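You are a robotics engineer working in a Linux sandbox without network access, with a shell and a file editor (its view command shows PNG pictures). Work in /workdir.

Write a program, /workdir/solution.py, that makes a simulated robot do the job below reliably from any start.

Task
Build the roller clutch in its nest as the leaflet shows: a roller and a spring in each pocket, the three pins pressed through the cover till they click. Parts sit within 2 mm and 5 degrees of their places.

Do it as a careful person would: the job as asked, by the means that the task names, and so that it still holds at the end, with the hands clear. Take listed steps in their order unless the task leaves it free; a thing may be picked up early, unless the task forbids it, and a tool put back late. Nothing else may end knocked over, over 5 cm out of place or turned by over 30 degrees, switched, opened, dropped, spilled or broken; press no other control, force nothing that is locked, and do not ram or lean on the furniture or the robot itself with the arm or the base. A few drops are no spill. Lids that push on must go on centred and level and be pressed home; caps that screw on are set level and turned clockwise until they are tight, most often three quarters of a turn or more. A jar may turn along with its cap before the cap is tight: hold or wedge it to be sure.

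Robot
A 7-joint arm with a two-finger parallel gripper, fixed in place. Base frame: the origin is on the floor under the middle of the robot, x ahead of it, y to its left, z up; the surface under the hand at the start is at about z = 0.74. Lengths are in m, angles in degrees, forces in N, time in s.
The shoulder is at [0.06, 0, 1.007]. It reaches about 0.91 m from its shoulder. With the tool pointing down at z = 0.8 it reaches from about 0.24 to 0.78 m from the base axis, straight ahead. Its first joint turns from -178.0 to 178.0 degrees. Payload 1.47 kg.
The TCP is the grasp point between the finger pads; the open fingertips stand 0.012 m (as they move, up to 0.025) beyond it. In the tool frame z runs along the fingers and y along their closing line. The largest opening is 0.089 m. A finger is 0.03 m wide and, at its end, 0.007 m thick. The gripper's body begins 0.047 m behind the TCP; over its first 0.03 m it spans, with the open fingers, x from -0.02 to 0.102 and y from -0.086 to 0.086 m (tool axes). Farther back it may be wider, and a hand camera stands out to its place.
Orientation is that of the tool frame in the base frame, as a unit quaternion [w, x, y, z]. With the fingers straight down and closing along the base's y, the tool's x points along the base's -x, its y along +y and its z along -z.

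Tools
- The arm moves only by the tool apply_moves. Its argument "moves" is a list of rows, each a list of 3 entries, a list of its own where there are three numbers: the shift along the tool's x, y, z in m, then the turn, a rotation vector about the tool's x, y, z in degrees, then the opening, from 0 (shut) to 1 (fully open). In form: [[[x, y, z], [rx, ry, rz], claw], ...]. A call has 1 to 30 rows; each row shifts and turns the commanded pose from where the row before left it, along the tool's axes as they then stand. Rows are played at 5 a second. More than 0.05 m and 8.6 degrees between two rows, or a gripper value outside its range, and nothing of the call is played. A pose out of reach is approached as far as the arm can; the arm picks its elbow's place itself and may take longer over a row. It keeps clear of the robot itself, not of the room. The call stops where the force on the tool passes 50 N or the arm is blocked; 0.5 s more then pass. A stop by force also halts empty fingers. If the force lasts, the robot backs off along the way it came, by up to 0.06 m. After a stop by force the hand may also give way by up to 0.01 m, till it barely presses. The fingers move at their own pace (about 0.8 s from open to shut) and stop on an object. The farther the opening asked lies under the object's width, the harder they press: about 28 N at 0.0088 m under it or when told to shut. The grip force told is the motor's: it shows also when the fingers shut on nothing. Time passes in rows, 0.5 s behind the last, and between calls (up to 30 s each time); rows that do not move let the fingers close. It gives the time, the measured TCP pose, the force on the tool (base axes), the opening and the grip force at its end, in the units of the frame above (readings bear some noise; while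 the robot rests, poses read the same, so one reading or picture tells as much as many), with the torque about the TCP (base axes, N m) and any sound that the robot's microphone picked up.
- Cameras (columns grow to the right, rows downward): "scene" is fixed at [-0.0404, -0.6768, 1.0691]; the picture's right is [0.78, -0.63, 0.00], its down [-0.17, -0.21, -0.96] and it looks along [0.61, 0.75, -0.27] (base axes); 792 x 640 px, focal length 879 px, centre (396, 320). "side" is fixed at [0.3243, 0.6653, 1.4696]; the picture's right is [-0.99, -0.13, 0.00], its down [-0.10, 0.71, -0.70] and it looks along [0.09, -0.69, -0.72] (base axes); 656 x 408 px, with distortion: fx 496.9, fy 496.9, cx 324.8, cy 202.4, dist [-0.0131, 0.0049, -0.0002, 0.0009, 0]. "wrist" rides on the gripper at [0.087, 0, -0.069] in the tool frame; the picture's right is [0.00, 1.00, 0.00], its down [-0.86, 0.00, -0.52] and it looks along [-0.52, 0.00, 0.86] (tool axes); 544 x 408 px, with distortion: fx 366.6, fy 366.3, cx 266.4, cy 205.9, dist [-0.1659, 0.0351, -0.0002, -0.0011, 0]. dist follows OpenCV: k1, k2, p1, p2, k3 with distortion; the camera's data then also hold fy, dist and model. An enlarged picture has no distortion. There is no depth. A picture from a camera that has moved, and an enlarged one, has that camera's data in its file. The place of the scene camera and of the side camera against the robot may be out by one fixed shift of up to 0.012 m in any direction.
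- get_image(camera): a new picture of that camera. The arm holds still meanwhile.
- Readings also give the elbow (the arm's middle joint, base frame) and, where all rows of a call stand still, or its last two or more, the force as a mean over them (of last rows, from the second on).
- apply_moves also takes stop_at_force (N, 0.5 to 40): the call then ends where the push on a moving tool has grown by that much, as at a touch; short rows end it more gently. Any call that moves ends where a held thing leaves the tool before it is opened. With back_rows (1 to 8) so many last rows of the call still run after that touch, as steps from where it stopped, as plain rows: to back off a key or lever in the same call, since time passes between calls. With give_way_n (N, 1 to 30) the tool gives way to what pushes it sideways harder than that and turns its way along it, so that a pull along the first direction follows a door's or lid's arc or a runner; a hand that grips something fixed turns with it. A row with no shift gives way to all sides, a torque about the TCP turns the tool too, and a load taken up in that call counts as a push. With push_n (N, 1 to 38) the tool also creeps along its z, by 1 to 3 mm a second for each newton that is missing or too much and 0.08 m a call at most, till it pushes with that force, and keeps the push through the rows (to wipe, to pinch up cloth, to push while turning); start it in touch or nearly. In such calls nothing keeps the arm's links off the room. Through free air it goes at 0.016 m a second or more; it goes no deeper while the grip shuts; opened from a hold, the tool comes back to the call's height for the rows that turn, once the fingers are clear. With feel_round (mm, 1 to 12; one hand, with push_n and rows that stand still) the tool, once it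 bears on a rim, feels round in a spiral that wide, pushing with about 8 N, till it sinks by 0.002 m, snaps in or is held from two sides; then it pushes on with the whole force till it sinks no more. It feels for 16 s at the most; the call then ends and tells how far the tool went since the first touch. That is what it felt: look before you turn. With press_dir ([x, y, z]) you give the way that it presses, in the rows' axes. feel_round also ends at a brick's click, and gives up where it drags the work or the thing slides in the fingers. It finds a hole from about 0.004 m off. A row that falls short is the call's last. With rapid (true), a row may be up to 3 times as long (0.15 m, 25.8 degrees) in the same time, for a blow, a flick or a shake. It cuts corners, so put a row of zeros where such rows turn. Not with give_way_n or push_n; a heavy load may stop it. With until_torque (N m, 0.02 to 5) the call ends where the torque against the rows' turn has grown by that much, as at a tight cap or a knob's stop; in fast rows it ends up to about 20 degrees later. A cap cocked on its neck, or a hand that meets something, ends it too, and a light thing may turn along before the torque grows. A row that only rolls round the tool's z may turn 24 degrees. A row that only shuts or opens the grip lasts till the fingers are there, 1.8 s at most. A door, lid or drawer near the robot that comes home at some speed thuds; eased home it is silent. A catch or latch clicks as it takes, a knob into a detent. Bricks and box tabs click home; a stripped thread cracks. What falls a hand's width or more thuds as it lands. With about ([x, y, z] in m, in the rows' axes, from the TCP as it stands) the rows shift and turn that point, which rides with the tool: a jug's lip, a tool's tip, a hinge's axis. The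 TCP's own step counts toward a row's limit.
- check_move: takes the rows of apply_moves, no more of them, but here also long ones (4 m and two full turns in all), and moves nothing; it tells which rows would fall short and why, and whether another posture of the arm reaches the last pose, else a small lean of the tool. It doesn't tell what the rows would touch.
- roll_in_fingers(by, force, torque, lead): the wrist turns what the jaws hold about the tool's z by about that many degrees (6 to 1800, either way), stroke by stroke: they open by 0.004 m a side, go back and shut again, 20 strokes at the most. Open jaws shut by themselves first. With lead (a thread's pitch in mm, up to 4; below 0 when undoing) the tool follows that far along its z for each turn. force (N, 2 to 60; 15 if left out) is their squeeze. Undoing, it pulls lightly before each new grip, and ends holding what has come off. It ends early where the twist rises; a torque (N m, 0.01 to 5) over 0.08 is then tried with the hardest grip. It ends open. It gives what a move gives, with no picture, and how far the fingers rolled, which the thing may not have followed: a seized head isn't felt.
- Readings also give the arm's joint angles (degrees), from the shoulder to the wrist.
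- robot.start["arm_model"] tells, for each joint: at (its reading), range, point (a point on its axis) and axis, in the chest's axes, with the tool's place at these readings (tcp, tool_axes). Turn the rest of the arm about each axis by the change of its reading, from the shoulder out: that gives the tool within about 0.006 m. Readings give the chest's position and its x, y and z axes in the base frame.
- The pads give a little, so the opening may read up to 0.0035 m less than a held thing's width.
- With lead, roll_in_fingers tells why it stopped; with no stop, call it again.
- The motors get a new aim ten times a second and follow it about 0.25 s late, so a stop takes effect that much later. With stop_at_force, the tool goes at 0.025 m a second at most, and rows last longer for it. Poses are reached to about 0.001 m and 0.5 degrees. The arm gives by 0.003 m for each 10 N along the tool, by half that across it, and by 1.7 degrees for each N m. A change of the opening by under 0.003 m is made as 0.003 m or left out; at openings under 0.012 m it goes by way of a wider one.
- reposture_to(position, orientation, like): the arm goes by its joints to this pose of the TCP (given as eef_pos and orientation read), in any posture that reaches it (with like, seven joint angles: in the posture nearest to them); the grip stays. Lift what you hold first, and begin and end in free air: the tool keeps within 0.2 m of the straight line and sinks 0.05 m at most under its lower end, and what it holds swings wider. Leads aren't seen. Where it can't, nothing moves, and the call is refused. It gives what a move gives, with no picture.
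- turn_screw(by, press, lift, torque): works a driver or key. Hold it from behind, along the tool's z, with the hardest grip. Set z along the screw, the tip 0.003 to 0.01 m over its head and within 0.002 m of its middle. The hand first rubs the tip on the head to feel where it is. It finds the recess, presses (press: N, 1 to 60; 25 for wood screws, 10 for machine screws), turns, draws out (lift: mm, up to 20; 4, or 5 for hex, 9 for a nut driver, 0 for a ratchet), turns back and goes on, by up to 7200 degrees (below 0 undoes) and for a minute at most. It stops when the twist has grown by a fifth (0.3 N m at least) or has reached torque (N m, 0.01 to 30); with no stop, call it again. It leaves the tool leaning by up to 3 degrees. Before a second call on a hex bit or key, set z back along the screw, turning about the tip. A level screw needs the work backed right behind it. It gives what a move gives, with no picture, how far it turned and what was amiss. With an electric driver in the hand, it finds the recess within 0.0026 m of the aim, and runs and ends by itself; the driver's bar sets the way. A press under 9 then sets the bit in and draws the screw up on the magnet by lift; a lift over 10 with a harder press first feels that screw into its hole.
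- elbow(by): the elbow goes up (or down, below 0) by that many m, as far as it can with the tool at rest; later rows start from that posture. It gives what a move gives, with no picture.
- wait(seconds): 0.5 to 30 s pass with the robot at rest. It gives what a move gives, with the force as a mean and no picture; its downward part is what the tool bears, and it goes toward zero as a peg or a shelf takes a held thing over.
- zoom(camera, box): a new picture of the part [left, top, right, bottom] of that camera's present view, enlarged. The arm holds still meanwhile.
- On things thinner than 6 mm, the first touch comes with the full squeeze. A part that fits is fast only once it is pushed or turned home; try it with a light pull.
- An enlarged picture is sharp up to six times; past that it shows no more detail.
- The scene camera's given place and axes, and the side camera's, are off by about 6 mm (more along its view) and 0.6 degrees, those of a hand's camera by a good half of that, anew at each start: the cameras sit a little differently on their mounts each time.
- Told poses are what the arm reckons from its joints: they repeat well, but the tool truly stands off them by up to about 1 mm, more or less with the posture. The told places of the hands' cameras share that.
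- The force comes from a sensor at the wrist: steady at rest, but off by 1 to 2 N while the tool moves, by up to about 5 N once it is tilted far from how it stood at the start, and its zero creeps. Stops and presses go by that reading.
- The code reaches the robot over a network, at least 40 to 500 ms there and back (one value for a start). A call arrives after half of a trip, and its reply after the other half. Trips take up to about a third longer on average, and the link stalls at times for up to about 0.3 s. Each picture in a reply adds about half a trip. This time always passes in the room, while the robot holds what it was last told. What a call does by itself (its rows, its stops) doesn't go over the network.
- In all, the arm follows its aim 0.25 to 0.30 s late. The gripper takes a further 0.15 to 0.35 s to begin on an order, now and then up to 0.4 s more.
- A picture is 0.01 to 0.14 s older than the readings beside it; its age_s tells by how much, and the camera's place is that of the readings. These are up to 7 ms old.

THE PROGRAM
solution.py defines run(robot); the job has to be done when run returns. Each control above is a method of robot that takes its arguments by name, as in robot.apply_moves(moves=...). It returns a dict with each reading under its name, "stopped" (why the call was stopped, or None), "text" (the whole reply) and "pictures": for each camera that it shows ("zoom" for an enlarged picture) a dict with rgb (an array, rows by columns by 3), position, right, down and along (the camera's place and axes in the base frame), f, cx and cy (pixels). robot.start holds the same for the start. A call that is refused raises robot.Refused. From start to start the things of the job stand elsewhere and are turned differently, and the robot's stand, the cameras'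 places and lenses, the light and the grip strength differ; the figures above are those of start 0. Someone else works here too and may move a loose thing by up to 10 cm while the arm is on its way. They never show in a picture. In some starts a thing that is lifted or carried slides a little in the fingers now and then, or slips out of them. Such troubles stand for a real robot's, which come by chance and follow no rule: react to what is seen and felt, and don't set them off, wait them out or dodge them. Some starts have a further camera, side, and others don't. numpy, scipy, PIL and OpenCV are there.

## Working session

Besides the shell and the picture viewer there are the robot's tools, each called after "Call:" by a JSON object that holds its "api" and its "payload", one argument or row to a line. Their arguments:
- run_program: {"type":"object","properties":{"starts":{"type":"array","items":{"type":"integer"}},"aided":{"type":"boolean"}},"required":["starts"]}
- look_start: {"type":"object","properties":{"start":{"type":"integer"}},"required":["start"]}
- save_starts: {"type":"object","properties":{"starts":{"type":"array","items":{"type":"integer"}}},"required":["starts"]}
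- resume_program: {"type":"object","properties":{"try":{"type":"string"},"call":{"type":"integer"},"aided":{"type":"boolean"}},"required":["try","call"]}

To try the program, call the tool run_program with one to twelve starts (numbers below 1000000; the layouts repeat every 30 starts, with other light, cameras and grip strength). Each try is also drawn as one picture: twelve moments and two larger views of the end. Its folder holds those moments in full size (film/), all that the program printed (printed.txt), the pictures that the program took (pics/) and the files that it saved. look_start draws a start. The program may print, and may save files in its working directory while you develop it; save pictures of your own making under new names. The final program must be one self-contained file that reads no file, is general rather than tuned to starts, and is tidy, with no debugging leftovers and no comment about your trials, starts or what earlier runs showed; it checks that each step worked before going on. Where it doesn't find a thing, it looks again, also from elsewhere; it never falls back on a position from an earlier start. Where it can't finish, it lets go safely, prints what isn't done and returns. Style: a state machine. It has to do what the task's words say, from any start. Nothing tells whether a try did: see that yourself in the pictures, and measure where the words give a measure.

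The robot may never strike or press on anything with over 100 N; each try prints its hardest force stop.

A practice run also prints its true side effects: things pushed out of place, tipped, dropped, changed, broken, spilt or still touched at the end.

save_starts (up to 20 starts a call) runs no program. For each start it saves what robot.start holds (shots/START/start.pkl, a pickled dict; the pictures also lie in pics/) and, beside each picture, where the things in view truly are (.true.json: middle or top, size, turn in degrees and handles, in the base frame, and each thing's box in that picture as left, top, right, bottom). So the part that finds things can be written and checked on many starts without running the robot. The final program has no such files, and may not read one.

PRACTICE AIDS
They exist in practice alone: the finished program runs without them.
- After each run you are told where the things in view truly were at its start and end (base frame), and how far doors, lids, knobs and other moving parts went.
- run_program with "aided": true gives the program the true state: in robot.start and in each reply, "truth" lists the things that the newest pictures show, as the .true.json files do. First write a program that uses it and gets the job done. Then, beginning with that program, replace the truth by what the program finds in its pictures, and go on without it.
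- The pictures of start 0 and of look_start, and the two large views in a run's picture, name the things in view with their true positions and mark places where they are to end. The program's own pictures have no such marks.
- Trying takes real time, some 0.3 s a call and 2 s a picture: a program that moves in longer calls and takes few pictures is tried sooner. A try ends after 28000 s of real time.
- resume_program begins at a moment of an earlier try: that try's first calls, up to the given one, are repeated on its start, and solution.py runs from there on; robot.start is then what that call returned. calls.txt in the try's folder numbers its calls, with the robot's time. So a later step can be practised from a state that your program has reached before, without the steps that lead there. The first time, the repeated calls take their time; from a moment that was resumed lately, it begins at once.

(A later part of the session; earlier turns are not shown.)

Call:
{"api": "run_program", "payload": {
  "starts": [200,201,202,203,204,205,206,207,208,209,210,222],
  "aided": true
}}

```text
start 200: the program ran to its end; ended at 1340 s after 968 calls; force stops 0; side effects: none; picture: runs/031_start200/film.png
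truly, at the start (base frame, m): clutch roller middle [0.672, 0.163, 0.749], turned -25.0 degrees; accordion spring middle [0.763, 0.321, 0.749], turned -170.0 degrees; clutch roller middle [0.719, 0.142, 0.749], turned -63.0 degrees; accordion spring middle [0.529, 0.405, 0.749], turned -133.0 degrees; clutch roller middle [0.697, -0.003, 0.749], turned 87.0 degrees; accordion spring middle [0.679, 0.258, 0.749], turned -166.0 degrees; clutch roller middle [0.718, 0.264, 0.749], turned 149.0 degrees; accordion spring middle [0.698, 0.229, 0.749], turned -4.0 degrees; clutch roller middle [0.679, 0.198, 0.749], turned -51.0 degrees; accordion spring middle [0.463, 0.246, 0.749], turned 123.0 degrees; clutch roller middle [0.42, 0.181, 0.749], turned 109.0 degrees; accordion spring middle [0.716, 0.043, 0.749], turned -141.0 degrees; bronze thrust ring middle [0.427, 0.018, 0.744], turned -69.0 degrees; inner race middle [0.414, 0.105, 0.757], turned 107.0 degrees; clutch cover middle [0.594, -0.105, 0.748], turned -178.0 degrees; locking pin middle [0.702, -0.066, 0.752], turned -14.0 degrees
truly, at the end (base frame, m): clutch roller middle [0.594, 0.055, 0.773], turned -47.0 degrees; accordion spring middle [0.546, 0.045, 0.773], turned -150.0 degrees; clutch roller middle [0.54, 0.055, 0.773], turned -87.0 degrees; clutch roller middle [0.567, 0.039, 0.773], turned 176.0 degrees; accordion spring middle [0.536, 0.076, 0.773], turned 150.0 degrees; clutch roller middle [0.541, 0.085, 0.773], turned 117.0 degrees; accordion spring middle [0.578, 0.039, 0.773], turned 92.0 degrees; clutch roller middle [0.594, 0.085, 0.773], turned -13.0 degrees; accordion spring middle [0.589, 0.095, 0.773], turned -150.0 degrees; clutch roller middle [0.568, 0.1, 0.773], turned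 -9.0 degrees; accordion spring middle [0.6, 0.064, 0.773], turned 149.0 degrees; bronze thrust ring middle [0.567, 0.07, 0.76], turned -61.0 degrees; inner race middle [0.568, 0.069, 0.781], turned 94.0 degrees; clutch cover middle [0.568, 0.07, 0.793], turned 150.0 degrees; locking pin middle [0.593, 0.036, 0.786], turned -28.0 degrees; locking pin middle [0.583, 0.108, 0.787], turned -9.0 degrees
insert: the cover does not go into its place
carry: the part slipped out of the fingers
carry: the part slipped out of the fingers
set_down: the part slipped out of the fingers
The clutch is built.

start 201: the program ran to its end; ended at 1219 s after 721 calls; force stops 0; side effects: none; picture: runs/031_start201/film.png
truly, at the start (base frame, m): clutch roller middle [0.495, 0.061, 0.749], turned -14.0 degrees; accordion spring middle [0.679, 0.151, 0.749], turned 144.0 degrees; clutch roller middle [0.468, 0.143, 0.749], turned 45.0 degrees; accordion spring middle [0.414, 0.195, 0.749], turned 98.0 degrees; clutch roller middle [0.747, 0.206, 0.749], turned -2.0 degrees; accordion spring middle [0.743, 0.351, 0.749], turned 105.0 degrees; clutch roller middle [0.545, 0.488, 0.749], turned -179.0 degrees; accordion spring middle [0.481, 0.193, 0.749], turned -146.0 degrees; clutch roller middle [0.688, 0.342, 0.749], turned 160.0 degrees; accordion spring middle [0.49, 0.331, 0.749], turned -125.0 degrees; clutch roller middle [0.73, 0.292, 0.749], turned -29.0 degrees; accordion spring middle [0.527, 0.261, 0.744], turned 139.0 degrees; bronze thrust ring middle [0.402, 0.128, 0.744], turned -118.0 degrees; inner race middle [0.422, -0.136, 0.757], turned -89.0 degrees; clutch cover middle [0.697, 0.018, 0.748], turned 11.0 degrees; locking pin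 middle [0.579, 0.082, 0.752], turned -125.0 degrees
truly, at the end (base frame, m): clutch roller middle [0.542, 0.154, 0.773], turned 10.0 degrees; accordion spring middle [0.579, 0.139, 0.773], turned -90.0 degrees; clutch roller middle [0.568, 0.2, 0.773], turned 109.0 degrees; accordion spring middle [0.557, 0.2, 0.773], turned 90.0 degrees; clutch roller middle [0.542, 0.185, 0.773], turned -109.0 degrees; accordion spring middle [0.589, 0.194, 0.773], turned 28.0 degrees; clutch roller middle [0.594, 0.185, 0.773], turned -72.0 degrees; accordion spring middle [0.537, 0.176, 0.773], turned 150.0 degrees; clutch roller middle [0.568, 0.139, 0.773], turned -1.0 degrees; accordion spring middle [0.6, 0.164, 0.773], turned 150.0 degrees; clutch roller middle [0.594, 0.154, 0.773], turned -95.0 degrees; accordion spring middle [0.547, 0.145, 0.773], turned -149.0 degrees; bronze thrust ring middle [0.568, 0.17, 0.76], turned -121.0 degrees; inner race middle [0.568, 0.169, 0.781], turned -50.0 degrees; clutch cover middle [0.568, 0.169, 0.793], turned 30.0 degrees; locking pin middle [0.584, 0.209, 0.787], turned -8.0 degrees
carry: the part slipped out of the fingers
The clutch is built.

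start 202: the program ran to its end; ended at 791 s after 532 calls; force stops 0; side effects: none; picture: runs/031_start202/film.png
truly, at the start (base frame, m): clutch roller middle [0.681, 0.113, 0.749], turned 58.0 degrees; accordion spring middle [0.451, 0.017, 0.749], turned -86.0 degrees; clutch roller middle [0.389, 0.189, 0.749], turned -91.0 degrees; accordion spring middle [0.375, 0.079, 0.749], turned 22.0 degrees; clutch roller middle [0.694, 0.001, 0.749], turned 33.0 degrees; accordion spring middle [0.724, -0.009, 0.749], turned -64.0 degrees; clutch roller middle [0.546, -0.138, 0.749], turned 74.0 degrees; accordion spring middle [0.524, 0.288, 0.749], turned -85.0 degrees; clutch roller middle [0.458, 0.303, 0.749], turned -114.0 degrees; accordion spring middle [0.444, 0.078, 0.749], turned 123.0 degrees; clutch roller middle [0.716, 0.291, 0.749], turned 109.0 degrees; accordion spring middle [0.464, 0.132, 0.749], turned -98.0 degrees; bronze thrust ring middle [0.304, -0.219, 0.744], turned 31.0 degrees; inner race middle [0.481, -0.43, 0.757], turned 117.0 degrees; clutch cover middle [0.639, -0.19, 0.748], turned -10.0 degrees; locking pin middle [0.713, -0.098, 0.752], turned -145.0 degrees
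truly, at the end (base frame, m): clutch roller middle [0.541, -0.046, 0.773], turned 76.0 degrees; accordion spring middle [0.589, -0.005, 0.773], turned 28.0 degrees; clutch roller middle [0.568, -0.061, 0.773], turned -28.0 degrees; accordion spring middle [0.547, -0.055, 0.773], turned 31.0 degrees; clutch roller middle [0.594, -0.014, 0.773], turned -54.0 degrees; accordion spring middle [0.6, -0.036, 0.773], turned 149.0 degrees; clutch roller middle [0.595, -0.045, 0.773], turned 69.0 degrees; accordion spring middle [0.557, 0.0, 0.773], turned 90.0 degrees; clutch roller middle [0.568, 0.0, 0.773], turned 109.0 degrees; accordion spring middle [0.579, -0.061, 0.773], turned -89.0 degrees; clutch roller middle [0.542, -0.015, 0.773], turned 32.0 degrees; accordion spring middle [0.536, -0.024, 0.773], turned 152.0 degrees; bronze thrust ring middle [0.568, -0.03, 0.76], turned 68.0 degrees; inner race middle [0.568, -0.03, 0.781], turned 164.0 degrees; clutch cover middle [0.568, -0.03, 0.793], turned 30.0 degrees; locking pin middle [0.594, -0.063, 0.787], turned -128.0 degrees
The clutch is built.

start 203: the program ran to its end; ended at 936 s after 650 calls; force stops 0; side effects: none; picture: runs/031_start203/film.png
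truly, at the start (base frame, m): clutch roller middle [0.435, 0.049, 0.749], turned -121.0 degrees; accordion spring middle [0.484, 0.137, 0.749], turned 70.0 degrees; clutch roller middle [0.448, 0.239, 0.749], turned 109.0 degrees; accordion spring middle [0.602, 0.439, 0.749], turned 81.0 degrees; clutch roller middle [0.709, 0.396, 0.749], turned -45.0 degrees; accordion spring middle [0.485, 0.244, 0.749], turned 125.0 degrees; clutch roller middle [0.722, 0.227, 0.749], turned -8.0 degrees; accordion spring middle [0.407, 0.444, 0.749], turned 8.0 degrees; clutch roller middle [0.435, 0.273, 0.749], turned -105.0 degrees; accordion spring middle [0.691, 0.128, 0.749], turned -133.0 degrees; clutch roller middle [0.688, 0.014, 0.749], turned 40.0 degrees; accordion spring middle [0.654, 0.219, 0.749], turned -84.0 degrees; bronze thrust ring middle [0.431, -0.033, 0.744], turned 81.0 degrees; inner race middle [0.433, -0.311, 0.757], turned -20.0 degrees; clutch cover middle [0.575, -0.058, 0.748], turned -26.0 degrees; locking pin middle [0.472, -0.171, 0.752], turned 48.0 degrees
truly, at the end (base frame, m): clutch roller middle [0.594, 0.105, 0.773], turned -162.0 degrees; accordion spring middle [0.6, 0.114, 0.773], turned 148.0 degrees; clutch roller middle [0.543, 0.135, 0.773], turned 51.0 degrees; accordion spring middle [0.536, 0.125, 0.773], turned -30.0 degrees; clutch roller middle [0.568, 0.15, 0.773], turned -30.0 degrees; accordion spring middle [0.58, 0.089, 0.773], turned -90.0 degrees; clutch roller middle [0.542, 0.105, 0.773], turned -55.0 degrees; accordion spring middle [0.558, 0.15, 0.773], turned 92.0 degrees; clutch roller middle [0.568, 0.089, 0.773], turned -47.0 degrees; accordion spring middle [0.547, 0.094, 0.773], turned -150.0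 degrees; clutch roller middle [0.595, 0.135, 0.773], turned 70.0 degrees; accordion spring middle [0.589, 0.144, 0.773], turned -152.0 degrees; bronze thrust ring middle [0.568, 0.12, 0.76], turned 105.0 degrees; inner race middle [0.568, 0.12, 0.781], turned 33.0 degrees; clutch cover middle [0.568, 0.12, 0.793], turned 30.0 degrees; locking pin middle [0.526, 0.114, 0.787], turned 75.0 degrees
pick: the fingers closed to 0.0 mm, not on the roller
The clutch is built.

start 204: the program ran to its end; ended at 935 s after 614 calls; force stops 0; side effects: none; picture: runs/031_start204/film.png
truly, at the start (base frame, m): clutch roller middle [0.731, 0.094, 0.749], turned 73.0 degrees; accordion spring middle [0.614, 0.104, 0.749], turned -53.0 degrees; clutch roller middle [0.633, -0.341, 0.749], turned 84.0 degrees; accordion spring middle [0.693, -0.341, 0.749], turned 94.0 degrees; clutch roller middle [0.519, 0.065, 0.749], turned -73.0 degrees; accordion spring middle [0.472, -0.153, 0.749], turned 37.0 degrees; clutch roller middle [0.41, 0.114, 0.749], turned 83.0 degrees; accordion spring middle [0.612, -0.13, 0.749], turned 119.0 degrees; clutch roller middle [0.719, -0.061, 0.749], turned 140.0 degrees; accordion spring middle [0.693, -0.157, 0.749], turned 95.0 degrees; clutch roller middle [0.711, -0.309, 0.749], turned 92.0 degrees; accordion spring middle [0.337, -0.045, 0.749], turned -42.0 degrees; bronze thrust ring middle [0.403, -0.327, 0.744], turned 28.0 degrees; inner race middle [0.444, -0.556, 0.757], turned 176.0 degrees; clutch cover middle [0.534, -0.392, 0.748], turned 79.0 degrees; locking pin middle [0.45, -0.5, 0.752], turned -8.0 degrees
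truly, at the end (base frame, m): clutch roller middle [0.541, -0.245, 0.773], turned 46.0 degrees; clutch roller middle [0.568, -0.2, 0.773], turned 34.0 degrees; accordion spring middle [0.579, -0.26, 0.773], turned -90.0 degrees; accordion spring middle [0.557, -0.199, 0.773], turned -90.0 degrees; clutch roller middle [0.594, -0.244, 0.773], turned 28.0 degrees; accordion spring middle [0.6, -0.235, 0.773], turned 150.0 degrees; clutch roller middle [0.568, -0.26, 0.773], turned 141.0 degrees; accordion spring middle [0.589, -0.205, 0.773], turned -149.0 degrees; clutch roller middle [0.542, -0.215, 0.773], turned 126.0 degrees; accordion spring middle [0.536, -0.225, 0.773], turned -30.0 degrees; bronze thrust ring middle [0.568, -0.23, 0.76], turned 43.0 degrees; inner race middle [0.568, -0.23, 0.781], turned -148.0 degrees; clutch cover middle [0.569, -0.23, 0.793], turned 150.0 degrees; locking pin middle [0.526, -0.236, 0.786], turned 50.0 degrees; locking pin middle [0.584, -0.191, 0.787], turned -123.0 degrees; locking pin middle [0.594, -0.263, 0.787], turned 87.0 degrees
The clutch is built.

start 205: the program ran to its end; ended at 943 s after 684 calls; force stops 0; side effects: none; picture: runs/031_start205/film.png
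truly, at the start (base frame, m): clutch roller middle [0.715, 0.099, 0.749], turned -157.0 degrees; accordion spring middle [0.673, 0.291, 0.749], turned -64.0 degrees; clutch roller middle [0.468, 0.151, 0.749], turned 16.0 degrees; accordion spring middle [0.692, 0.195, 0.749], turned 89.0 degrees; clutch roller middle [0.667, -0.042, 0.749], turned 149.0 degrees; accordion spring middle [0.68, 0.222, 0.749], turned 7.0 degrees; clutch roller middle [0.677, 0.053, 0.749], turned -156.0 degrees; accordion spring middle [0.679, 0.128, 0.749], turned -125.0 degrees; clutch roller middle [0.717, 0.368, 0.749], turned 132.0 degrees; accordion spring middle [0.495, 0.193, 0.749], turned 162.0 degrees; clutch roller middle [0.686, -0.163, 0.749], turned 179.0 degrees; accordion spring middle [0.364, 0.117, 0.749], turned 133.0 degrees; bronze thrust ring middle [0.725, -0.22, 0.744], turned -55.0 degrees; inner race middle [0.384, -0.016, 0.757], turned -26.0 degrees; clutch cover middle [0.532, -0.093, 0.748], turned 96.0 degrees; locking pin middle [0.614, -0.069, 0.752], turned -110.0 degrees
truly, at the end (base frame, m): clutch roller middle [0.569, 0.039, 0.773], turned -131.0 degrees; accordion spring middle [0.589, 0.095, 0.773], turned -150.0 degrees; clutch roller middle [0.594, 0.054, 0.773], turned -28.0 degrees; accordion spring middle [0.6, 0.064, 0.773], turned -30.0 degrees; clutch roller middle [0.594, 0.084, 0.773], turned 177.0 degrees; accordion spring middle [0.547, 0.045, 0.773], turned 30.0 degrees; clutch roller middle [0.569, 0.1, 0.773], turned 113.0 degrees; accordion spring middle [0.536, 0.076, 0.773], turned 149.0 degrees; clutch roller middle [0.542, 0.054, 0.773], turned 95.0 degrees; accordion spring middle [0.557, 0.1, 0.773], turned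 90.0 degrees; clutch roller middle [0.542, 0.085, 0.773], turned 160.0 degrees; accordion spring middle [0.579, 0.039, 0.773], turned -90.0 degrees; bronze thrust ring middle [0.569, 0.069, 0.76], turned -24.0 degrees; inner race middle [0.568, 0.069, 0.781], turned -18.0 degrees; clutch cover middle [0.568, 0.07, 0.793], turned 149.0 degrees; locking pin middle [0.594, 0.037, 0.786], turned -153.0 degrees
pick: the fingers closed to 0.0 mm, not on the roller
The clutch is built.

start 206: the program ran to its end; ended at 1013 s after 689 calls; force stops 0; side effects: none; picture: runs/031_start206/film.png
truly, at the start (base frame, m): clutch roller middle [0.758, 0.315, 0.749], turned 9.0 degrees; accordion spring middle [0.442, 0.131, 0.749], turned -173.0 degrees; clutch roller middle [0.721, 0.15, 0.749], turned -65.0 degrees; accordion spring middle [0.741, 0.233, 0.749], turned 25.0 degrees; clutch roller middle [0.764, 0.427, 0.749], turned -113.0 degrees; accordion spring middle [0.735, 0.061, 0.749], turned -36.0 degrees; clutch roller middle [0.467, 0.097, 0.749], turned -41.0 degrees; accordion spring middle [0.424, 0.346, 0.749], turned 61.0 degrees; clutch roller middle [0.558, 0.019, 0.749], turned -79.0 degrees; accordion spring middle [0.76, 0.131, 0.749], turned -148.0 degrees; clutch roller middle [0.504, 0.1, 0.749], turned -144.0 degrees; accordion spring middle [0.482, 0.207, 0.749], turned 0.0 degrees; bronze thrust ring middle [0.475, -0.169, 0.744], turned -115.0 degrees; inner race middle [0.748, -0.123, 0.757], turned -174.0 degrees; clutch cover middle [0.398, -0.043, 0.748], turned 97.0 degrees; locking pin middle [0.485, -0.272, 0.752], turned 166.0 degrees
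truly, at the end (base frame, m): clutch roller middle [0.592, 0.105, 0.773], turned -29.0 degrees; accordion spring middle [0.639, 0.145, 0.773], turned -150.0 degrees; clutch roller middle [0.619, 0.15, 0.773], turned -33.0 degrees; accordion spring middle [0.607, 0.151, 0.773], turned 89.0 degrees; clutch roller middle [0.591, 0.135, 0.773], turned 131.0 degrees; accordion spring middle [0.629, 0.089, 0.773], turned 92.0 degrees; clutch roller middle [0.619, 0.09, 0.773], turned 31.0 degrees; accordion spring middle [0.65, 0.114, 0.773], turned -31.0 degrees; clutch roller middle [0.644, 0.105, 0.773], turned -110.0 degrees; accordion spring middle [0.586, 0.125, 0.773], turned 150.0 degrees; clutch roller middle [0.644, 0.134, 0.773], turned -131.0 degrees; accordion spring middle [0.597, 0.095, 0.773], turned 31.0 degrees; bronze thrust ring middle [0.618, 0.12, 0.76], turned -83.0 degrees; inner race middle [0.618, 0.12, 0.781], turned -161.0 degrees; clutch cover middle [0.618, 0.12, 0.793], turned 149.0 degrees; locking pin middle [0.634, 0.159, 0.787], turned -95.0 degrees
carry: the part slipped out of the fingers
The clutch is built.

start 207: the program ran to its end; ended at 964 s after 671 calls; force stops 0; side effects: none; picture: runs/031_start207/film.png
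truly, at the start (base frame, m): clutch roller middle [0.675, 0.228, 0.749], turned 129.0 degrees; accordion spring middle [0.357, 0.144, 0.749], turned -56.0 degrees; clutch roller middle [0.45, 0.263, 0.749], turned 1.0 degrees; accordion spring middle [0.73, 0.092, 0.749], turned 104.0 degrees; clutch roller middle [0.653, 0.338, 0.749], turned 143.0 degrees; accordion spring middle [0.684, 0.09, 0.749], turned 53.0 degrees; clutch roller middle [0.554, -0.152, 0.749], turned 85.0 degrees; accordion spring middle [0.541, 0.318, 0.749], turned -46.0 degrees; clutch roller middle [0.417, -0.012, 0.749], turned -113.0 degrees; accordion spring middle [0.667, 0.154, 0.749], turned 88.0 degrees; clutch roller middle [0.368, 0.053, 0.749], turned 141.0 degrees; accordion spring middle [0.738, -0.07, 0.749], turned -86.0 degrees; bronze thrust ring middle [0.705, -0.332, 0.744], turned 100.0 degrees; inner race middle [0.679, -0.015, 0.757], turned 161.0 degrees; clutch cover middle [0.643, -0.167, 0.748], turned 13.0 degrees; locking pin middle [0.524, -0.064, 0.752], turned -100.0 degrees
truly, at the end (base frame, m): clutch roller middle [0.542, 0.004, 0.773], turned 138.0 degrees; accordion spring middle [0.579, -0.011, 0.773], turned 90.0 degrees; clutch roller middle [0.594, 0.004, 0.773], turned -58.0 degrees; accordion spring middle [0.536, 0.026, 0.773], turned 148.0 degrees; clutch roller middle [0.542, 0.035, 0.773], turned 83.0 degrees; accordion spring middle [0.589, 0.044, 0.773], turned 28.0 degrees; clutch roller middle [0.569, -0.01, 0.773], turned -148.0 degrees; accordion spring middle [0.557, 0.05, 0.773], turned -90.0 degrees; clutch roller middle [0.594, 0.035, 0.773], turned -85.0 degrees; accordion spring middle [0.6, 0.014, 0.773], turned -32.0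 degrees; clutch roller middle [0.568, 0.05, 0.773], turned 42.0 degrees; accordion spring middle [0.547, -0.005, 0.773], turned 32.0 degrees; bronze thrust ring middle [0.568, 0.02, 0.76], turned 132.0 degrees; inner race middle [0.568, 0.02, 0.781], turned 164.0 degrees; clutch cover middle [0.568, 0.02, 0.793], turned 30.0 degrees; locking pin middle [0.526, 0.014, 0.787], turned -82.0 degrees
carry: the part slipped out of the fingers
The clutch is built.

start 208: the program ran to its end; ended at 899 s after 564 calls; force stops 0; side effects: none; picture: runs/031_start208/film.png
truly, at the start (base frame, m): clutch roller middle [0.5, 0.189, 0.749], turned 16.0 degrees; accordion spring middle [0.385, 0.264, 0.749], turned 32.0 degrees; clutch roller middle [0.638, 0.014, 0.749], turned 69.0 degrees; accordion spring middle [0.415, 0.23, 0.749], turned 75.0 degrees; clutch roller middle [0.617, -0.072, 0.749], turned -64.0 degrees; accordion spring middle [0.422, 0.348, 0.749], turned -1.0 degrees; clutch roller middle [0.75, 0.365, 0.749], turned -49.0 degrees; accordion spring middle [0.726, 0.205, 0.749], turned -140.0 degrees; clutch roller middle [0.475, 0.34, 0.749], turned -170.0 degrees; accordion spring middle [0.783, 0.433, 0.749], turned -52.0 degrees; clutch roller middle [0.707, -0.001, 0.749], turned -54.0 degrees; accordion spring middle [0.546, 0.458, 0.749], turned 76.0 degrees; bronze thrust ring middle [0.738, -0.102, 0.744], turned 149.0 degrees; inner race middle [0.637, -0.319, 0.757], turned -27.0 degrees; clutch cover middle [0.781, -0.219, 0.748], turned 149.0 degrees; locking pin middle [0.609, -0.038, 0.752], turned -21.0 degrees
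truly, at the end (base frame, m): clutch roller middle [0.644, 0.105, 0.773], turned -32.0 degrees; accordion spring middle [0.597, 0.095, 0.773], turned 30.0 degrees; clutch roller middle [0.644, 0.135, 0.773], turned 103.0 degrees; accordion spring middle [0.607, 0.15, 0.773], turned 91.0 degrees; clutch roller middle [0.592, 0.135, 0.773], turned -148.0 degrees; accordion spring middle [0.586, 0.126, 0.773], turned -28.0 degrees; clutch roller middle [0.618, 0.15, 0.773], turned -11.0 degrees; accordion spring middle [0.629, 0.09, 0.773], turned -89.0 degrees; clutch roller middle [0.592, 0.105, 0.773], turned -180.0 degrees; accordion spring middle [0.639, 0.145, 0.773], turned -151.0 degrees; clutch roller middle [0.618, 0.09, 0.773], turned 34.0 degrees; accordion spring middle [0.65, 0.114, 0.773], turned -32.0 degrees; bronze thrust ring middle [0.618, 0.12, 0.76], turned 171.0 degrees; inner race middle [0.618, 0.121, 0.781], turned 15.0 degrees; clutch cover middle [0.618, 0.12, 0.793], turned 150.0 degrees; locking pin middle [0.644, 0.087, 0.786], turned -73.0 degrees
The clutch is built.

start 209: the program ran to its end; ended at 1010 s after 637 calls; force stops 0; side effects: none; picture: runs/031_start209/film.png
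truly, at the start (base frame, m): clutch roller middle [0.498, 0.424, 0.749], turned -166.0 degrees; accordion spring middle [0.748, 0.283, 0.749], turned -7.0 degrees; clutch roller middle [0.689, -0.022, 0.749], turned 125.0 degrees; accordion spring middle [0.715, 0.174, 0.749], turned -159.0 degrees; clutch roller middle [0.391, 0.203, 0.749], turned 74.0 degrees; accordion spring middle [0.483, 0.082, 0.749], turned 84.0 degrees; clutch roller middle [0.38, 0.259, 0.749], turned -117.0 degrees; accordion spring middle [0.729, 0.437, 0.749], turned -28.0 degrees; clutch roller middle [0.478, -0.011, 0.749], turned 138.0 degrees; accordion spring middle [0.649, 0.041, 0.749], turned -92.0 degrees; clutch roller middle [0.695, 0.03, 0.749], turned 24.0 degrees; accordion spring middle [0.567, 0.22, 0.749], turned -10.0 degrees; bronze thrust ring middle [0.428, 0.133, 0.744], turned 21.0 degrees; inner race middle [0.474, -0.087, 0.757], turned -28.0 degrees; clutch cover middle [0.584, -0.051, 0.748], turned 99.0 degrees; locking pin middle [0.724, 0.113, 0.752], turned -16.0 degrees
truly, at the end (base frame, m): clutch roller middle [0.594, 0.105, 0.773], turned 128.0 degrees; accordion spring middle [0.547, 0.095, 0.773], turned 28.0 degrees; clutch roller middle [0.568, 0.15, 0.773], turned -153.0 degrees; accordion spring middle [0.6, 0.114, 0.773], turned 149.0 degrees; clutch roller middle [0.568, 0.089, 0.773], turned 127.0 degrees; accordion spring middle [0.579, 0.089, 0.773], turned 90.0 degrees; clutch roller middle [0.542, 0.136, 0.773], turned 167.0 degrees; accordion spring middle [0.536, 0.126, 0.773], turned 150.0 degrees; clutch roller middle [0.542, 0.105, 0.773], turned 171.0 degrees; clutch roller middle [0.594, 0.135, 0.773], turned 47.0 degrees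; accordion spring middle [0.557, 0.15, 0.773], turned 92.0 degrees; bronze thrust ring middle [0.568, 0.12, 0.76], turned 15.0 degrees; inner race middle [0.568, 0.12, 0.781], turned 21.0 degrees; clutch cover middle [0.568, 0.12, 0.793], turned 150.0 degrees; locking pin middle [0.594, 0.087, 0.786], turned -137.0 degrees; locking pin middle [0.584, 0.159, 0.787], turned -17.0 degrees
pick: the fingers closed to 0.0 mm, not on the race
The clutch is built.

start 210: the program ran to its end; ended at 1344 s after 769 calls; force stops 0; side effects: none; picture: runs/031_start210/film.png
truly, at the start (base frame, m): clutch roller middle [0.317, 0.222, 0.749], turned -149.0 degrees; accordion spring middle [0.376, 0.159, 0.749], turned 69.0 degrees; clutch roller middle [0.413, -0.085, 0.749], turned -8.0 degrees; accordion spring middle [0.438, 0.256, 0.749], turned 114.0 degrees; clutch roller middle [0.704, -0.021, 0.749], turned -51.0 degrees; accordion spring middle [0.446, 0.115, 0.749], turned -172.0 degrees; clutch roller middle [0.433, 0.01, 0.749], turned 178.0 degrees; accordion spring middle [0.373, 0.315, 0.749], turned -97.0 degrees; clutch roller middle [0.417, -0.019, 0.749], turned -21.0 degrees; accordion spring middle [0.395, 0.021, 0.749], turned -19.0 degrees; clutch roller middle [0.697, 0.079, 0.749], turned 12.0 degrees; accordion spring middle [0.661, -0.02, 0.745], turned -173.0 degrees; bronze thrust ring middle [0.715, 0.169, 0.744], turned -180.0 degrees; inner race middle [0.394, 0.075, 0.757], turned 84.0 degrees; clutch cover middle [0.355, -0.223, 0.748], turned -12.0 degrees; locking pin middle [0.502, -0.225, 0.752], turned 108.0 degrees
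truly, at the end (base frame, m): clutch roller middle [0.542, 0.004, 0.773], turned -148.0 degrees; accordion spring middle [0.536, 0.026, 0.773], turned -32.0 degrees; clutch roller middle [0.568, -0.01, 0.773], turned 101.0 degrees; accordion spring middle [0.589, 0.045, 0.773], turned 31.0 degrees; clutch roller middle [0.568, 0.05, 0.773], turned -152.0 degrees; accordion spring middle [0.547, -0.005, 0.773], turned -152.0 degrees; clutch roller middle [0.594, 0.036, 0.773], turned -150.0 degrees; accordion spring middle [0.579, -0.011, 0.773], turned -92.0 degrees; clutch roller middle [0.594, 0.005, 0.773], turned 31.0 degrees; accordion spring middle [0.557, 0.05, 0.773], turned -90.0 degrees; clutch roller middle [0.542, 0.035, 0.773], turned -31.0 degrees; accordion spring middle [0.6, 0.014, 0.773], turned 150.0 degrees; bronze thrust ring middle [0.569, 0.019, 0.76], turned 123.0 degrees; inner race middle [0.568, 0.019, 0.781], turned 77.0 degrees; clutch cover middle [0.568, 0.019, 0.793], turned 30.0 degrees; locking pin middle [0.584, 0.059, 0.787], turned -155.0 degrees
approach: the roller is not where it was seen
carry: the part slipped out of the fingers
The clutch is built.

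start 222: the program ran to its end; ended at 2266 s after 1550 calls; force stops 0; side effects: none; picture: runs/031_start222/film.png
truly, at the start (base frame, m): clutch roller middle [0.399, 0.467, 0.749], turned -155.0 degrees; accordion spring middle [0.596, 0.304, 0.749], turned -99.0 degrees; clutch roller middle [0.607, 0.556, 0.749], turned -153.0 degrees; accordion spring middle [0.736, 0.405, 0.749], turned 128.0 degrees; clutch roller middle [0.717, 0.183, 0.749], turned -89.0 degrees; accordion spring middle [0.668, 0.412, 0.749], turned -96.0 degrees; clutch roller middle [0.723, 0.149, 0.749], turned -127.0 degrees; accordion spring middle [0.731, 0.3, 0.749], turned -162.0 degrees; clutch roller middle [0.702, 0.333, 0.749], turned -57.0 degrees; accordion spring middle [0.434, 0.272, 0.749], turned 68.0 degrees; clutch roller middle [0.666, 0.367, 0.749], turned 169.0 degrees; accordion spring middle [0.45, 0.232, 0.749], turned 145.0 degrees; bronze thrust ring middle [0.39, 0.036, 0.744], turned -178.0 degrees; inner race middle [0.441, -0.221, 0.757], turned -171.0 degrees; clutch cover middle [0.663, -0.008, 0.748], turned -156.0 degrees; locking pin middle [0.537, 0.005, 0.752], turned -36.0 degrees
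truly, at the end (base frame, m): clutch roller middle [0.594, 0.205, 0.773], turned 132.0 degrees; accordion spring middle [0.433, 0.324, 0.749], turned -139.0 degrees; clutch roller middle [0.541, 0.235, 0.773], turned 52.0 degrees; accordion spring middle [0.557, 0.25, 0.773], turned 92.0 degrees; clutch roller middle [0.568, 0.189, 0.773], turned 70.0 degrees; accordion spring middle [0.536, 0.224, 0.773], turned -30.0 degrees; clutch roller middle [0.526, 0.083, 0.749], turned 170.0 degrees; accordion spring middle [0.547, 0.195, 0.773], turned -148.0 degrees; clutch roller middle [0.568, 0.25, 0.773], turned 13.0 degrees; accordion spring middle [0.579, 0.189, 0.773], turned 91.0 degrees; clutch roller middle [0.541, 0.204, 0.773], turned 169.0 degrees; accordion spring middle [0.599, 0.214, 0.773], turned 150.0 degrees; bronze thrust ring middle [0.568, 0.22, 0.76], turned -169.0 degrees; inner race middle [0.567, 0.219, 0.781], turned -118.0 degrees; clutch cover middle [0.663, -0.008, 0.748], turned -156.0 degrees; locking pin middle [0.537, 0.005, 0.752], turned -36.0 degrees
pick: the fingers closed to 0.0 mm, not on the ring
insert: the spring does not go into its place
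insert: the roller does not go into its place
press: the top of the roller is 4.9 mm off its height
press: the top of the roller is 5.0 mm off its height
press: the top of the roller is 4.7 mm off its height
press: the top of the roller is 4.9 mm off its height
press: the top of the roller is 4.8 mm off its height
press: the top of the roller is 4.6 mm off its height
insert: the roller does not go into its place
press: the top of the roller is 4.8 mm off its height
Not done: roller, spring, cover, pin, pin, pin
```

```bash
cd /workdir && python3 dev/sum.py 031 | cut -c1-330
```

```text
== 031_start200 cpu 263 MB 371 done 18 clock 1339.7
  [shift spring8 p0] [nudge spring8] [shift spring10 p20] [shift spring12 p10] [nudge spring12] [cover14 -0.,-1.6] 
  !cover14#445 insert the cover does not go into its place [slid cover14#530 x3.0 z1.4 r-0 s0.29 true[-0.6 -0.5 4.6] t0] 
  !cover14#616 carry the part slipped 
  !pin15#713 carry the part slipped [shift pin17 p0] 
  !pin17#859 set_down the part slipped [erect pin17 p63] 
  t -0.6 -0.4 -0.5 -0.3 0.5 0.3 | yaw -0.1(0) 0.3(1) -0.2(0) 1.6(2) -0.6(-1) -0.0(0) -0.4(-38) | snaps 3
== 031_start201 cpu 180 MB 361 done 18 clock 1219.2
  
  !roller5#187 carry the part slipped [stray roller [538.9 175. 40.4] y-22 t92 s0.30] [shift roller5 p0] [erect roller5 p63] [shift roller6 p10] [nudge spring8] [shift spring10 p0] [erect spring10 p63] [nudge spring11] [nudge spring12] [shift spring13 p20] 
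  t 0.2 -0.6 0.5 -0.5 -0.4 0.1 | yaw -0.4(0) -0.3(0) 0.8(1) 0.1(0) -0.6(0) -2.4(-2) 0.3(-38) | snaps 3
== 031_start202 cpu 119 MB 323 done 18 clock 790.5
  [spring12 0.,0. slant] [shift pin15 p10] 
  t -0.4 -0.3 0. -0.4 0.5 0.5 | yaw 0.2(0) 1.7(2) 0.4(1) 0.5(1) -1.4(-1) -2.4(-2) -0.0(-38) | snaps 3
== 031_start203 cpu 138 MB 365 done 18 clock 935.7
  [shift roller2 p20] 
  !roller7#243 pick the fingers closed to 0.0 mm, not on the roller [unwind] [nudge spring9] [nudge spring10] [nudge spring11] [unwind] 
  t -0.3 -0.6 -0.4 -0.2 0.4 -0.3 | yaw 2.2(2) 0.2(-0) 0.1(-0) 0.2(-0) -2.0(-2) -1.8(-2) 0.0(-38) | snaps 3
== 031_start204 cpu 114 MB 308 done 18 clock 934.8
  [shift spring9 p-10] [nudge spring9] [shift spring10 p0] [nudge spring10] [shift spring11 p10] [shift pin15 p10] [shift pin17 p43] 
  t -0.3 -0.5 -0.5 0.2 0.9 0.5 | yaw 0.1(0) -0.4(0) 0.3(0) 0.1(0) 0.9(1) 0.4(0) 0.3(-38) | snaps 3
== 031_start205 cpu 153 MB 372 done 18 clock 942.6
  
  !roller4#164 pick the fingers closed to 0.0 mm, not on the roller [shift roller4 p20] [unwind] [nudge spring12] [spring13 -0.8,0.] [nudge spring13] 
  t 0.2 0.6 1.4 1.6 0.6 0.4 | yaw 1.9(2) 0.5(0) 1.5(1) 1.6(1) 1.3(1) 1.2(1) -0.8(-39) | snaps 3
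== 031_start206 cpu 135 MB 363 done 18 clock 1013.3
  [shift roller3 p30] [shift roller4 p20] [shift spring8 p10] [nudge spring8] [shift spring9 p20] 
  !spring11#372 carry the part slipped [unwind] [stray spring [586.2 125.4 53.4] y150 t0 s0.36] [erect spring11 p63] [nudge spring13] 
  t -0.6 0.4 -0.3 0.6 0.1 -0.5 | yaw -0.7(-1) 0.2(-0) 0.8(1) 1.5(2) -1.5(-1) -0.7(-1) -0.7(-39) | snaps 3
== 031_start207 cpu 144 MB 365 done 18 clock 963.9
  [shift ring0 p10] [unwind] 
  !spring13#374 carry the part slipped [stray spring [538.6 29.2 46.8] y149 t91 s0.37] [shift spring13 p0] x2 [erect spring13 p63] 
  t -0.1 0.2 0.6 0.7 -0.6 -0.4 | yaw -0.1(-0) -2.1(-2) 1.7(2) -0.4(-0) -2.2(-2) -2.3(-2) -0.1(-38) | snaps 3
== 031_start208 cpu 91 MB 320 done 18 clock 898.5
  [shift roller2 p20] [shift spring12 p0] [shift spring13 p37] [nudge spring10] [shift cover14 p20] 
  t -0. 0.3 -0.2 0.2 -0. -0.1 | yaw 0.7(1) 1.9(2) 0.2(-0) 0.9(1) -2.4(-2) -1.1(-1) -0.4(-38) | snaps 3
== 031_start209 cpu 167 MB 371 done 18 clock 1009.6
  [MISSED spring [649 41 9 ] r114 y-92 0 t0] 
  !race1#96 pick the fingers closed to 0.0 mm, not on the race [MISSED spring [649 41 9 ] r114 y-92 0 t0] [shift spring9 p30] [shift spring10 p20] [shift spring12 p10] [unseen spring13#474] [unwind] 
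  t -0.2 -0.6 0.2 0.5 0.5 0.9 | yaw 2.1(2) -0.4(-0) -1.7(-2) 0.1(-0) -1.1(-1) -0.1(-0) -0.1(-38) | snaps 3
== 031_start210 cpu 195 MB 365 done 18 clock 1344.1
  [unseen roller4#162] 
  !roller4#162 approach the roller is not where it was seen [nudge spring8] [shift spring12 p0] x3 [slid spring12#472 x3.0 z-0.1 r0 s0.01 true[ 0.3 0.7 -2.8] t90] [shift spring12 p0] [erect spring12 p63] 
  !cover14#571 carry the part slipped [slid cover14#639 x0.5 z-0.6 r0 s0.32 true[ 0.2 -0.1 -1.1] t0] 
  t -0.3 -0.2 0.1 -0.3 0.4 0.6 | yaw -0.3(-0) -2.4(-2) -2.2(-2) -2.1(-2) -0.2(-0) 0.8(1) 0.0(-38) | snaps 3
== 031_start222 cpu 384 MB 365 done 12 clock 2266.2
  
  !ring0#76 pick the fingers closed to 0.0 mm, not on the ring [shift roller2 p10] [shift roller3 p30] [shift spring8 p20] [shift spring9 p10] [nudge spring9] [shift spring10 p20] [slid spring13#513 x1.7 z-0.9 r3 s0.50 true[-0.5 -0.5 0.5] t3] [slid spring13#513 x1.7 z0.1 r6 s0.52 true[ 0.4 -0. 0.7] t7] [spring13 -1.7,-0.] 
  !spring13#513 insert the spring does not go into its place [stray spring [546.1 199.5 48.3] y29 t94 s0.34] [slid roller7#700 x-0.6 z-1.2 r-4 s0.68 true[-1.5 -0.7 -0.5] t4] [slid roller7#700 x0.9 z-0.7 r3 s0.58 true[-0.5 -0. -0.4] t4] [slid roller7#700 x2.1 z-4.8 r0 s0.57 true[-2. 0.2 -3. ] t3] [roller7 0.,-1.6] 
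  !roller7#700 insert the roller does not go into its place [slid roller7#819 x-6.3 z-0.6 r0 s0.41 true[-2.5 0.4 -6. ] t3] [roller7 PROUD 4.9] 
  !roller7#896 press the top of the roller is 4.9 mm off its height [roller7 PROUD 5.0] 
  !roller7#964 press the top of the roller is 5.0 mm off its height [roller7 PROUD 4.7] 
  !roller7#1043 press the top of the roller is 4.7 mm off its height [roller7 PROUD 4.9] 
  !roller7#1109 press the top of the roller is 4.9 mm off its height [roller7 PROUD 4.8] 
  !roller7#1188 press the top of the roller is 4.8 mm off its height [roller7 PROUD 4.6] 
  !roller7#1254 press the top of the roller is 4.6 mm off its height [slid roller7#1349 x0.2 z-2.9 r-3 s0.67 true[-0.8 0. -0.9] t2] [slid roller7#1349 x0.9 z-10.4 r0 s0.54 true[-1.8 0.3 -8.5] t1] [roller7 0.,-1.6] 
  !roller7#1349 insert the roller does not go into 
  t -0.4 0.1 -0.3 0.2 0.3 1.9 | yaw 1.8(2) -0.5(-0) 1.8(2) 0.8(1) -0.3(-0) | snaps 0
```

```bash
cd /workdir && grep -n "seat roller\|seat spring\|^!!\|reached\|^nudge\|proud" runs/031_start222/log.txt | cut -c1-150 | sed -n 1,90p
```

```text
46:!! pick Mishap('the fingers closed to 0.0 mm, not on the ring')
100:  reached 42.5 offset [0. 0.] slant 0
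107:  proud -0.1 clicks 0
131:  reached 24.0 offset [0. 0.] slant 0
138:  proud 0.1 clicks 0
181:  reached 30.6 offset [0. 0.] slant 0
185:  seat roller2 1 d[-0.1 -0.3  0. ] y0.0 s0.77 true[-0.4  0.6 -0.5] y43 t0
226:  reached 31.4 offset [0. 0.] slant 0
230:  seat roller3 1 d[ 0.5 -0.3  0. ] y0.0 s0.68 true[ 0.1  0.5 -0.5] y22 t0
251:  reached 30.8 offset [0. 0.] slant 0
255:  seat roller4 1 d[ 0.3 -0.4 -0. ] y0.0 s0.72 true[ 1.3 -0.5 -0.5] y-41 t0
277:  reached 31.2 offset [0. 0.] slant 0
281:  seat roller5 1 d[0.1 0.1 0. ] y0.0 s0.80 true[ 0.9 -0.5 -0.5] y40 t0
302:  reached 30.8 offset [0. 0.] slant 0
306:  seat roller6 1 d[-0.7  0.2  0. ] y0.0 s0.77 true[-0.8 -0.4 -0.5] y41 t0
330:  reached 31.4 offset [0. 0.] slant 0
334:  seat roller2 1 d[-0.  -0.3  0. ] y0.0 s0.76 true[-0.5  0.9 -0.5] y43 t0
335:  seat roller3 1 d[ 0.5 -0.3  0. ] y0.0 s0.75 true[ 0.2  0.6 -0.5] y22 t0
336:  seat roller4 1 d[ 0.3 -0.4  0. ] y0.0 s0.76 true[ 1.1 -0.6 -0.5] y-41 t0
337:  seat roller5 1 d[0.2 0.2 0. ] y0.0 s0.79 true[ 0.7 -0.5 -0.5] y40 t0
338:  seat roller6 1 d[-0.7  0.2  0. ] y0.0 s0.79 true[-0.9 -0.2 -0.5] y41 t0
339:  seat roller7 1 d[1.2 0.7 0. ] y0.0 s0.56
378:  reached 31.2 offset [0. 0.] slant 0
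382:  seat spring8 1 d[ 0.2 -0.2  0. ] y1.9 s0.72 true[ 0.1  0.7 -0.5] y2 t0
383:  seat roller2 1 d[ 0.  -0.2  0. ] y0.0 s0.81 true[-0.5  0.7 -0.5] y43 t0
422:  reached 31.6 offset [0. 0.] slant 0
426:  seat spring9 1 d[-0.3 -0.3  0. ] y-2.8 s0.72 true[ 0.3  0.4 -0.5] y-3 t0
427:  seat roller3 1 d[ 0.5 -0.4  0. ] y0.0 s0.72 true[ 0.5 -0.3 -0.5] y22 t0
428:nudge #417 spring9
439:  seat spring9 1 d[-0.5  0.6  0. ] y-0.3 s0.72 true[-0.   1.3 -0.5] y0 t0
440:  seat roller3 1 d[0.4 0.2 0. ] y0.0 s0.72 true[ 1.   1.1 -0.5] y22 t0
479:  reached 30.9 offset [0. 0.] slant 0
483:  seat spring10 1 d[-0.4 -0.2  0. ] y1.6 s0.73 true[ 0.4  0.3 -0.5] y2 t0
484:  seat roller4 1 d[ 0.2 -0.4  0. ] y0.0 s0.76 true[ 1.  -0.4 -0.5] y-41 t0
505:  reached 31.8 offset [0. 0.] slant 0
509:  seat spring11 1 d[0.2 0.5 0. ] y0.8 s0.71 true[ 0.4 -0.2 -0.5] y1 t0
510:  seat roller5 1 d[0.2 0.2 0. ] y0.0 s0.80 true[ 0.8 -0.2 -0.5] y40 t0
531:  reached 31.5 offset [0. 0.] slant 0
535:  seat spring12 1 d[-0.2 -0.4  0. ] y-0.4 s0.73 true[-0.2 -0.4 -0.5] y0 t0
536:  seat roller6 1 d[-0.6  0.1  0. ] y0.0 s0.78 true[-0.5 -0.2 -0.5] y41 t0
651:  reached 36.1 offset [-1.7 -0. ] slant 0
652:!! insert Mishap('the spring does not go into its place')
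670:  seat spring8 1 d[ 0.2 -0.5  0. ] y1.8 s0.72 true[-0.9  0.1 -0.5] y2 t0
671:  seat roller2 1 d[ 0.  -0.4  0. ] y0.0 s0.78 true[-0.6  0.1 -0.5] y43 t0
672:  seat spring9 1 d[-0.5  0.4  0. ] y-0.5 s0.73 true[-0.5  0.9 -0.5] y-0 t0
673:  seat roller3 1 d[ 0.3 -0.   0. ] y0.0 s0.76 true[ 0.5  0.7 -0.5] y22 t0
674:  seat spring10 1 d[-0.4 -0.2  0. ] y1.8 s0.73 true[ 0.2  0.2 -0.5] y2 t0
675:  seat roller4 1 d[ 0.1 -0.4  0. ] y0.0 s0.80 true[ 1.2  0.4 -0.5] y-41 t0
676:  seat spring11 1 d[0.2 0.5 0. ] y0.8 s0.72 true[ 0.5 -0.1 -0.5] y1 t0
677:  seat roller5 1 d[0.  0.3 0. ] y0.0 s0.81 true[ 0.8 -0.1 -0.5] y40 t0
678:  seat spring12 1 d[-0.2 -0.2  0. ] y-0.3 s0.73 true[-0.9 -0.9 -0.5] y-0 t0
679:  seat roller6 1 d[-0.7  0.4  0. ] y0.0 s0.78 true[-1.3 -0.7 -0.5] y42 t0
680:  seat spring13 0 d[0.6 1.  0. ] y6.5 s0.31
681:  seat roller7 0 d[ 0.7 -2.1  0. ] y0.0 s0.29
837:  reached 43.8 offset [ 0.  -1.6] slant 0
838:!! insert Mishap('the roller does not go into its place')
857:  seat roller2 1 d[-0.  -0.3 -0. ] y0.0 s0.78 true[-0.3 -0.1 -0.5] y43 t0
858:  seat roller3 1 d[ 0.4  0.1 -0. ] y0.0 s0.78 true[ 0.4  0.3 -0.5] y22 t0
859:  seat roller4 1 d[ 0.2 -0.3 -0. ] y0.0 s0.79 true[ 0.8  0.3 -0.5] y-41 t0
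860:  seat roller5 1 d[ 0.1  0.2 -0. ] y0.0 s0.79 true[ 0.5  0.1 -0.5] y40 t0
861:  seat roller6 1 d[-0.   0.3 -0. ] y0.0 s0.76 true[-0.3  0.2 -0.5] y42 t0
862:  seat roller7 1 d[ 1.2  2.  -0. ] y0.0 s0.53
898:  proud 4.9 clicks 0
899:!! press Mishap('the top of the roller is 4.9 mm off its height')
906:  seat roller2 1 d[ 0.1 -0.4  0. ] y0.0 s0.76 true[-0.1  0.  -0.5] y43 t0
907:  seat roller3 1 d[ 0.3 -0.1  0. ] y0.0 s0.72 true[ 0.7  0.3 -0.5] y22 t0
908:  seat roller4 1 d[ 0.2 -0.4  0. ] y0.0 s0.78 true[ 0.9  0.1 -0.5] y-41 t0
909:  seat roller5 1 d[0.  0.3 0. ] y0.0 s0.80 true[ 0.3 -0.1 -0.5] y40 t0
910:  seat roller6 1 d[-0.   0.4  0. ] y0.0 s0.78 true[-0.6  0.2 -0.5] y42 t0
911:  seat roller7 1 d[1.5 2.1 0. ] y0.0 s0.54
944:  proud 5.0 clicks 0
945:!! press Mishap('the top of the roller is 5.0 mm off its height')
952:  seat roller2 1 d[ 0.1 -0.4 -0. ] y0.0 s0.76 true[-0.2  0.1 -0.5] y43 t0
953:  seat roller3 1 d[ 0.4 -0.1 -0. ] y0.0 s0.74 true[ 0.7  0.4 -0.5] y22 t0
954:  seat roller4 1 d[ 0.2 -0.4 -0. ] y0.0 s0.77 true[ 1.   0.1 -0.5] y-41 t0
955:  seat roller5 1 d[ 0.   0.3 -0. ] y0.0 s0.79 true[ 0.4 -0.1 -0.5] y40 t0
956:  seat roller6 1 d[-0.   0.5 -0. ] y0.0 s0.75 true[-0.6  0.1 -0.5] y42 t0
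957:  seat roller7 1 d[ 1.5  2.2 -0. ] y0.0 s0.54
992:  proud 4.7 clicks 0
993:!! press Mishap('the top of the roller is 4.7 mm off its height')
1000:  seat roller2 1 d[ 0.  -0.5 -0. ] y0.0 s0.76 true[-0.4 -0.1 -0.5] y43 t0
1001:  seat roller3 1 d[ 0.2 -0.1 -0. ] y0.0 s0.74 true[ 0.4  0.4 -0.5] y22 t0
1002:  seat roller4 1 d[ 0.1 -0.3 -0. ] y0.0 s0.79 true[ 0.9  0.3 -0.5] y-41 t0
1003:  seat roller5 1 d[ 0.1  0.4 -0. ] y0.0 s0.79 true[ 0.6  0.1 -0.5] y40 t0
1004:  seat roller6 1 d[ 0.1  0.4 -0. ] y0.0 s0.78 true[-0.3  0.1 -0.5] y42 t0
1005:  seat roller7 1 d[ 1.7  2.  -0. ] y0.0 s0.58
1036:  proud 4.9 clicks 0
1037:!! press Mishap('the top of the roller is 4.9 mm off its height')
1044:  seat roller2 1 d[-0.  -0.5  0. ] y0.0 s0.77 true[-0.2  0.  -0.5] y43 t0
1045:  seat roller3 1 d[0.3 0.  0. ] y0.0 s0.76 true[ 0.6  0.3 -0.5] y22 t0
```

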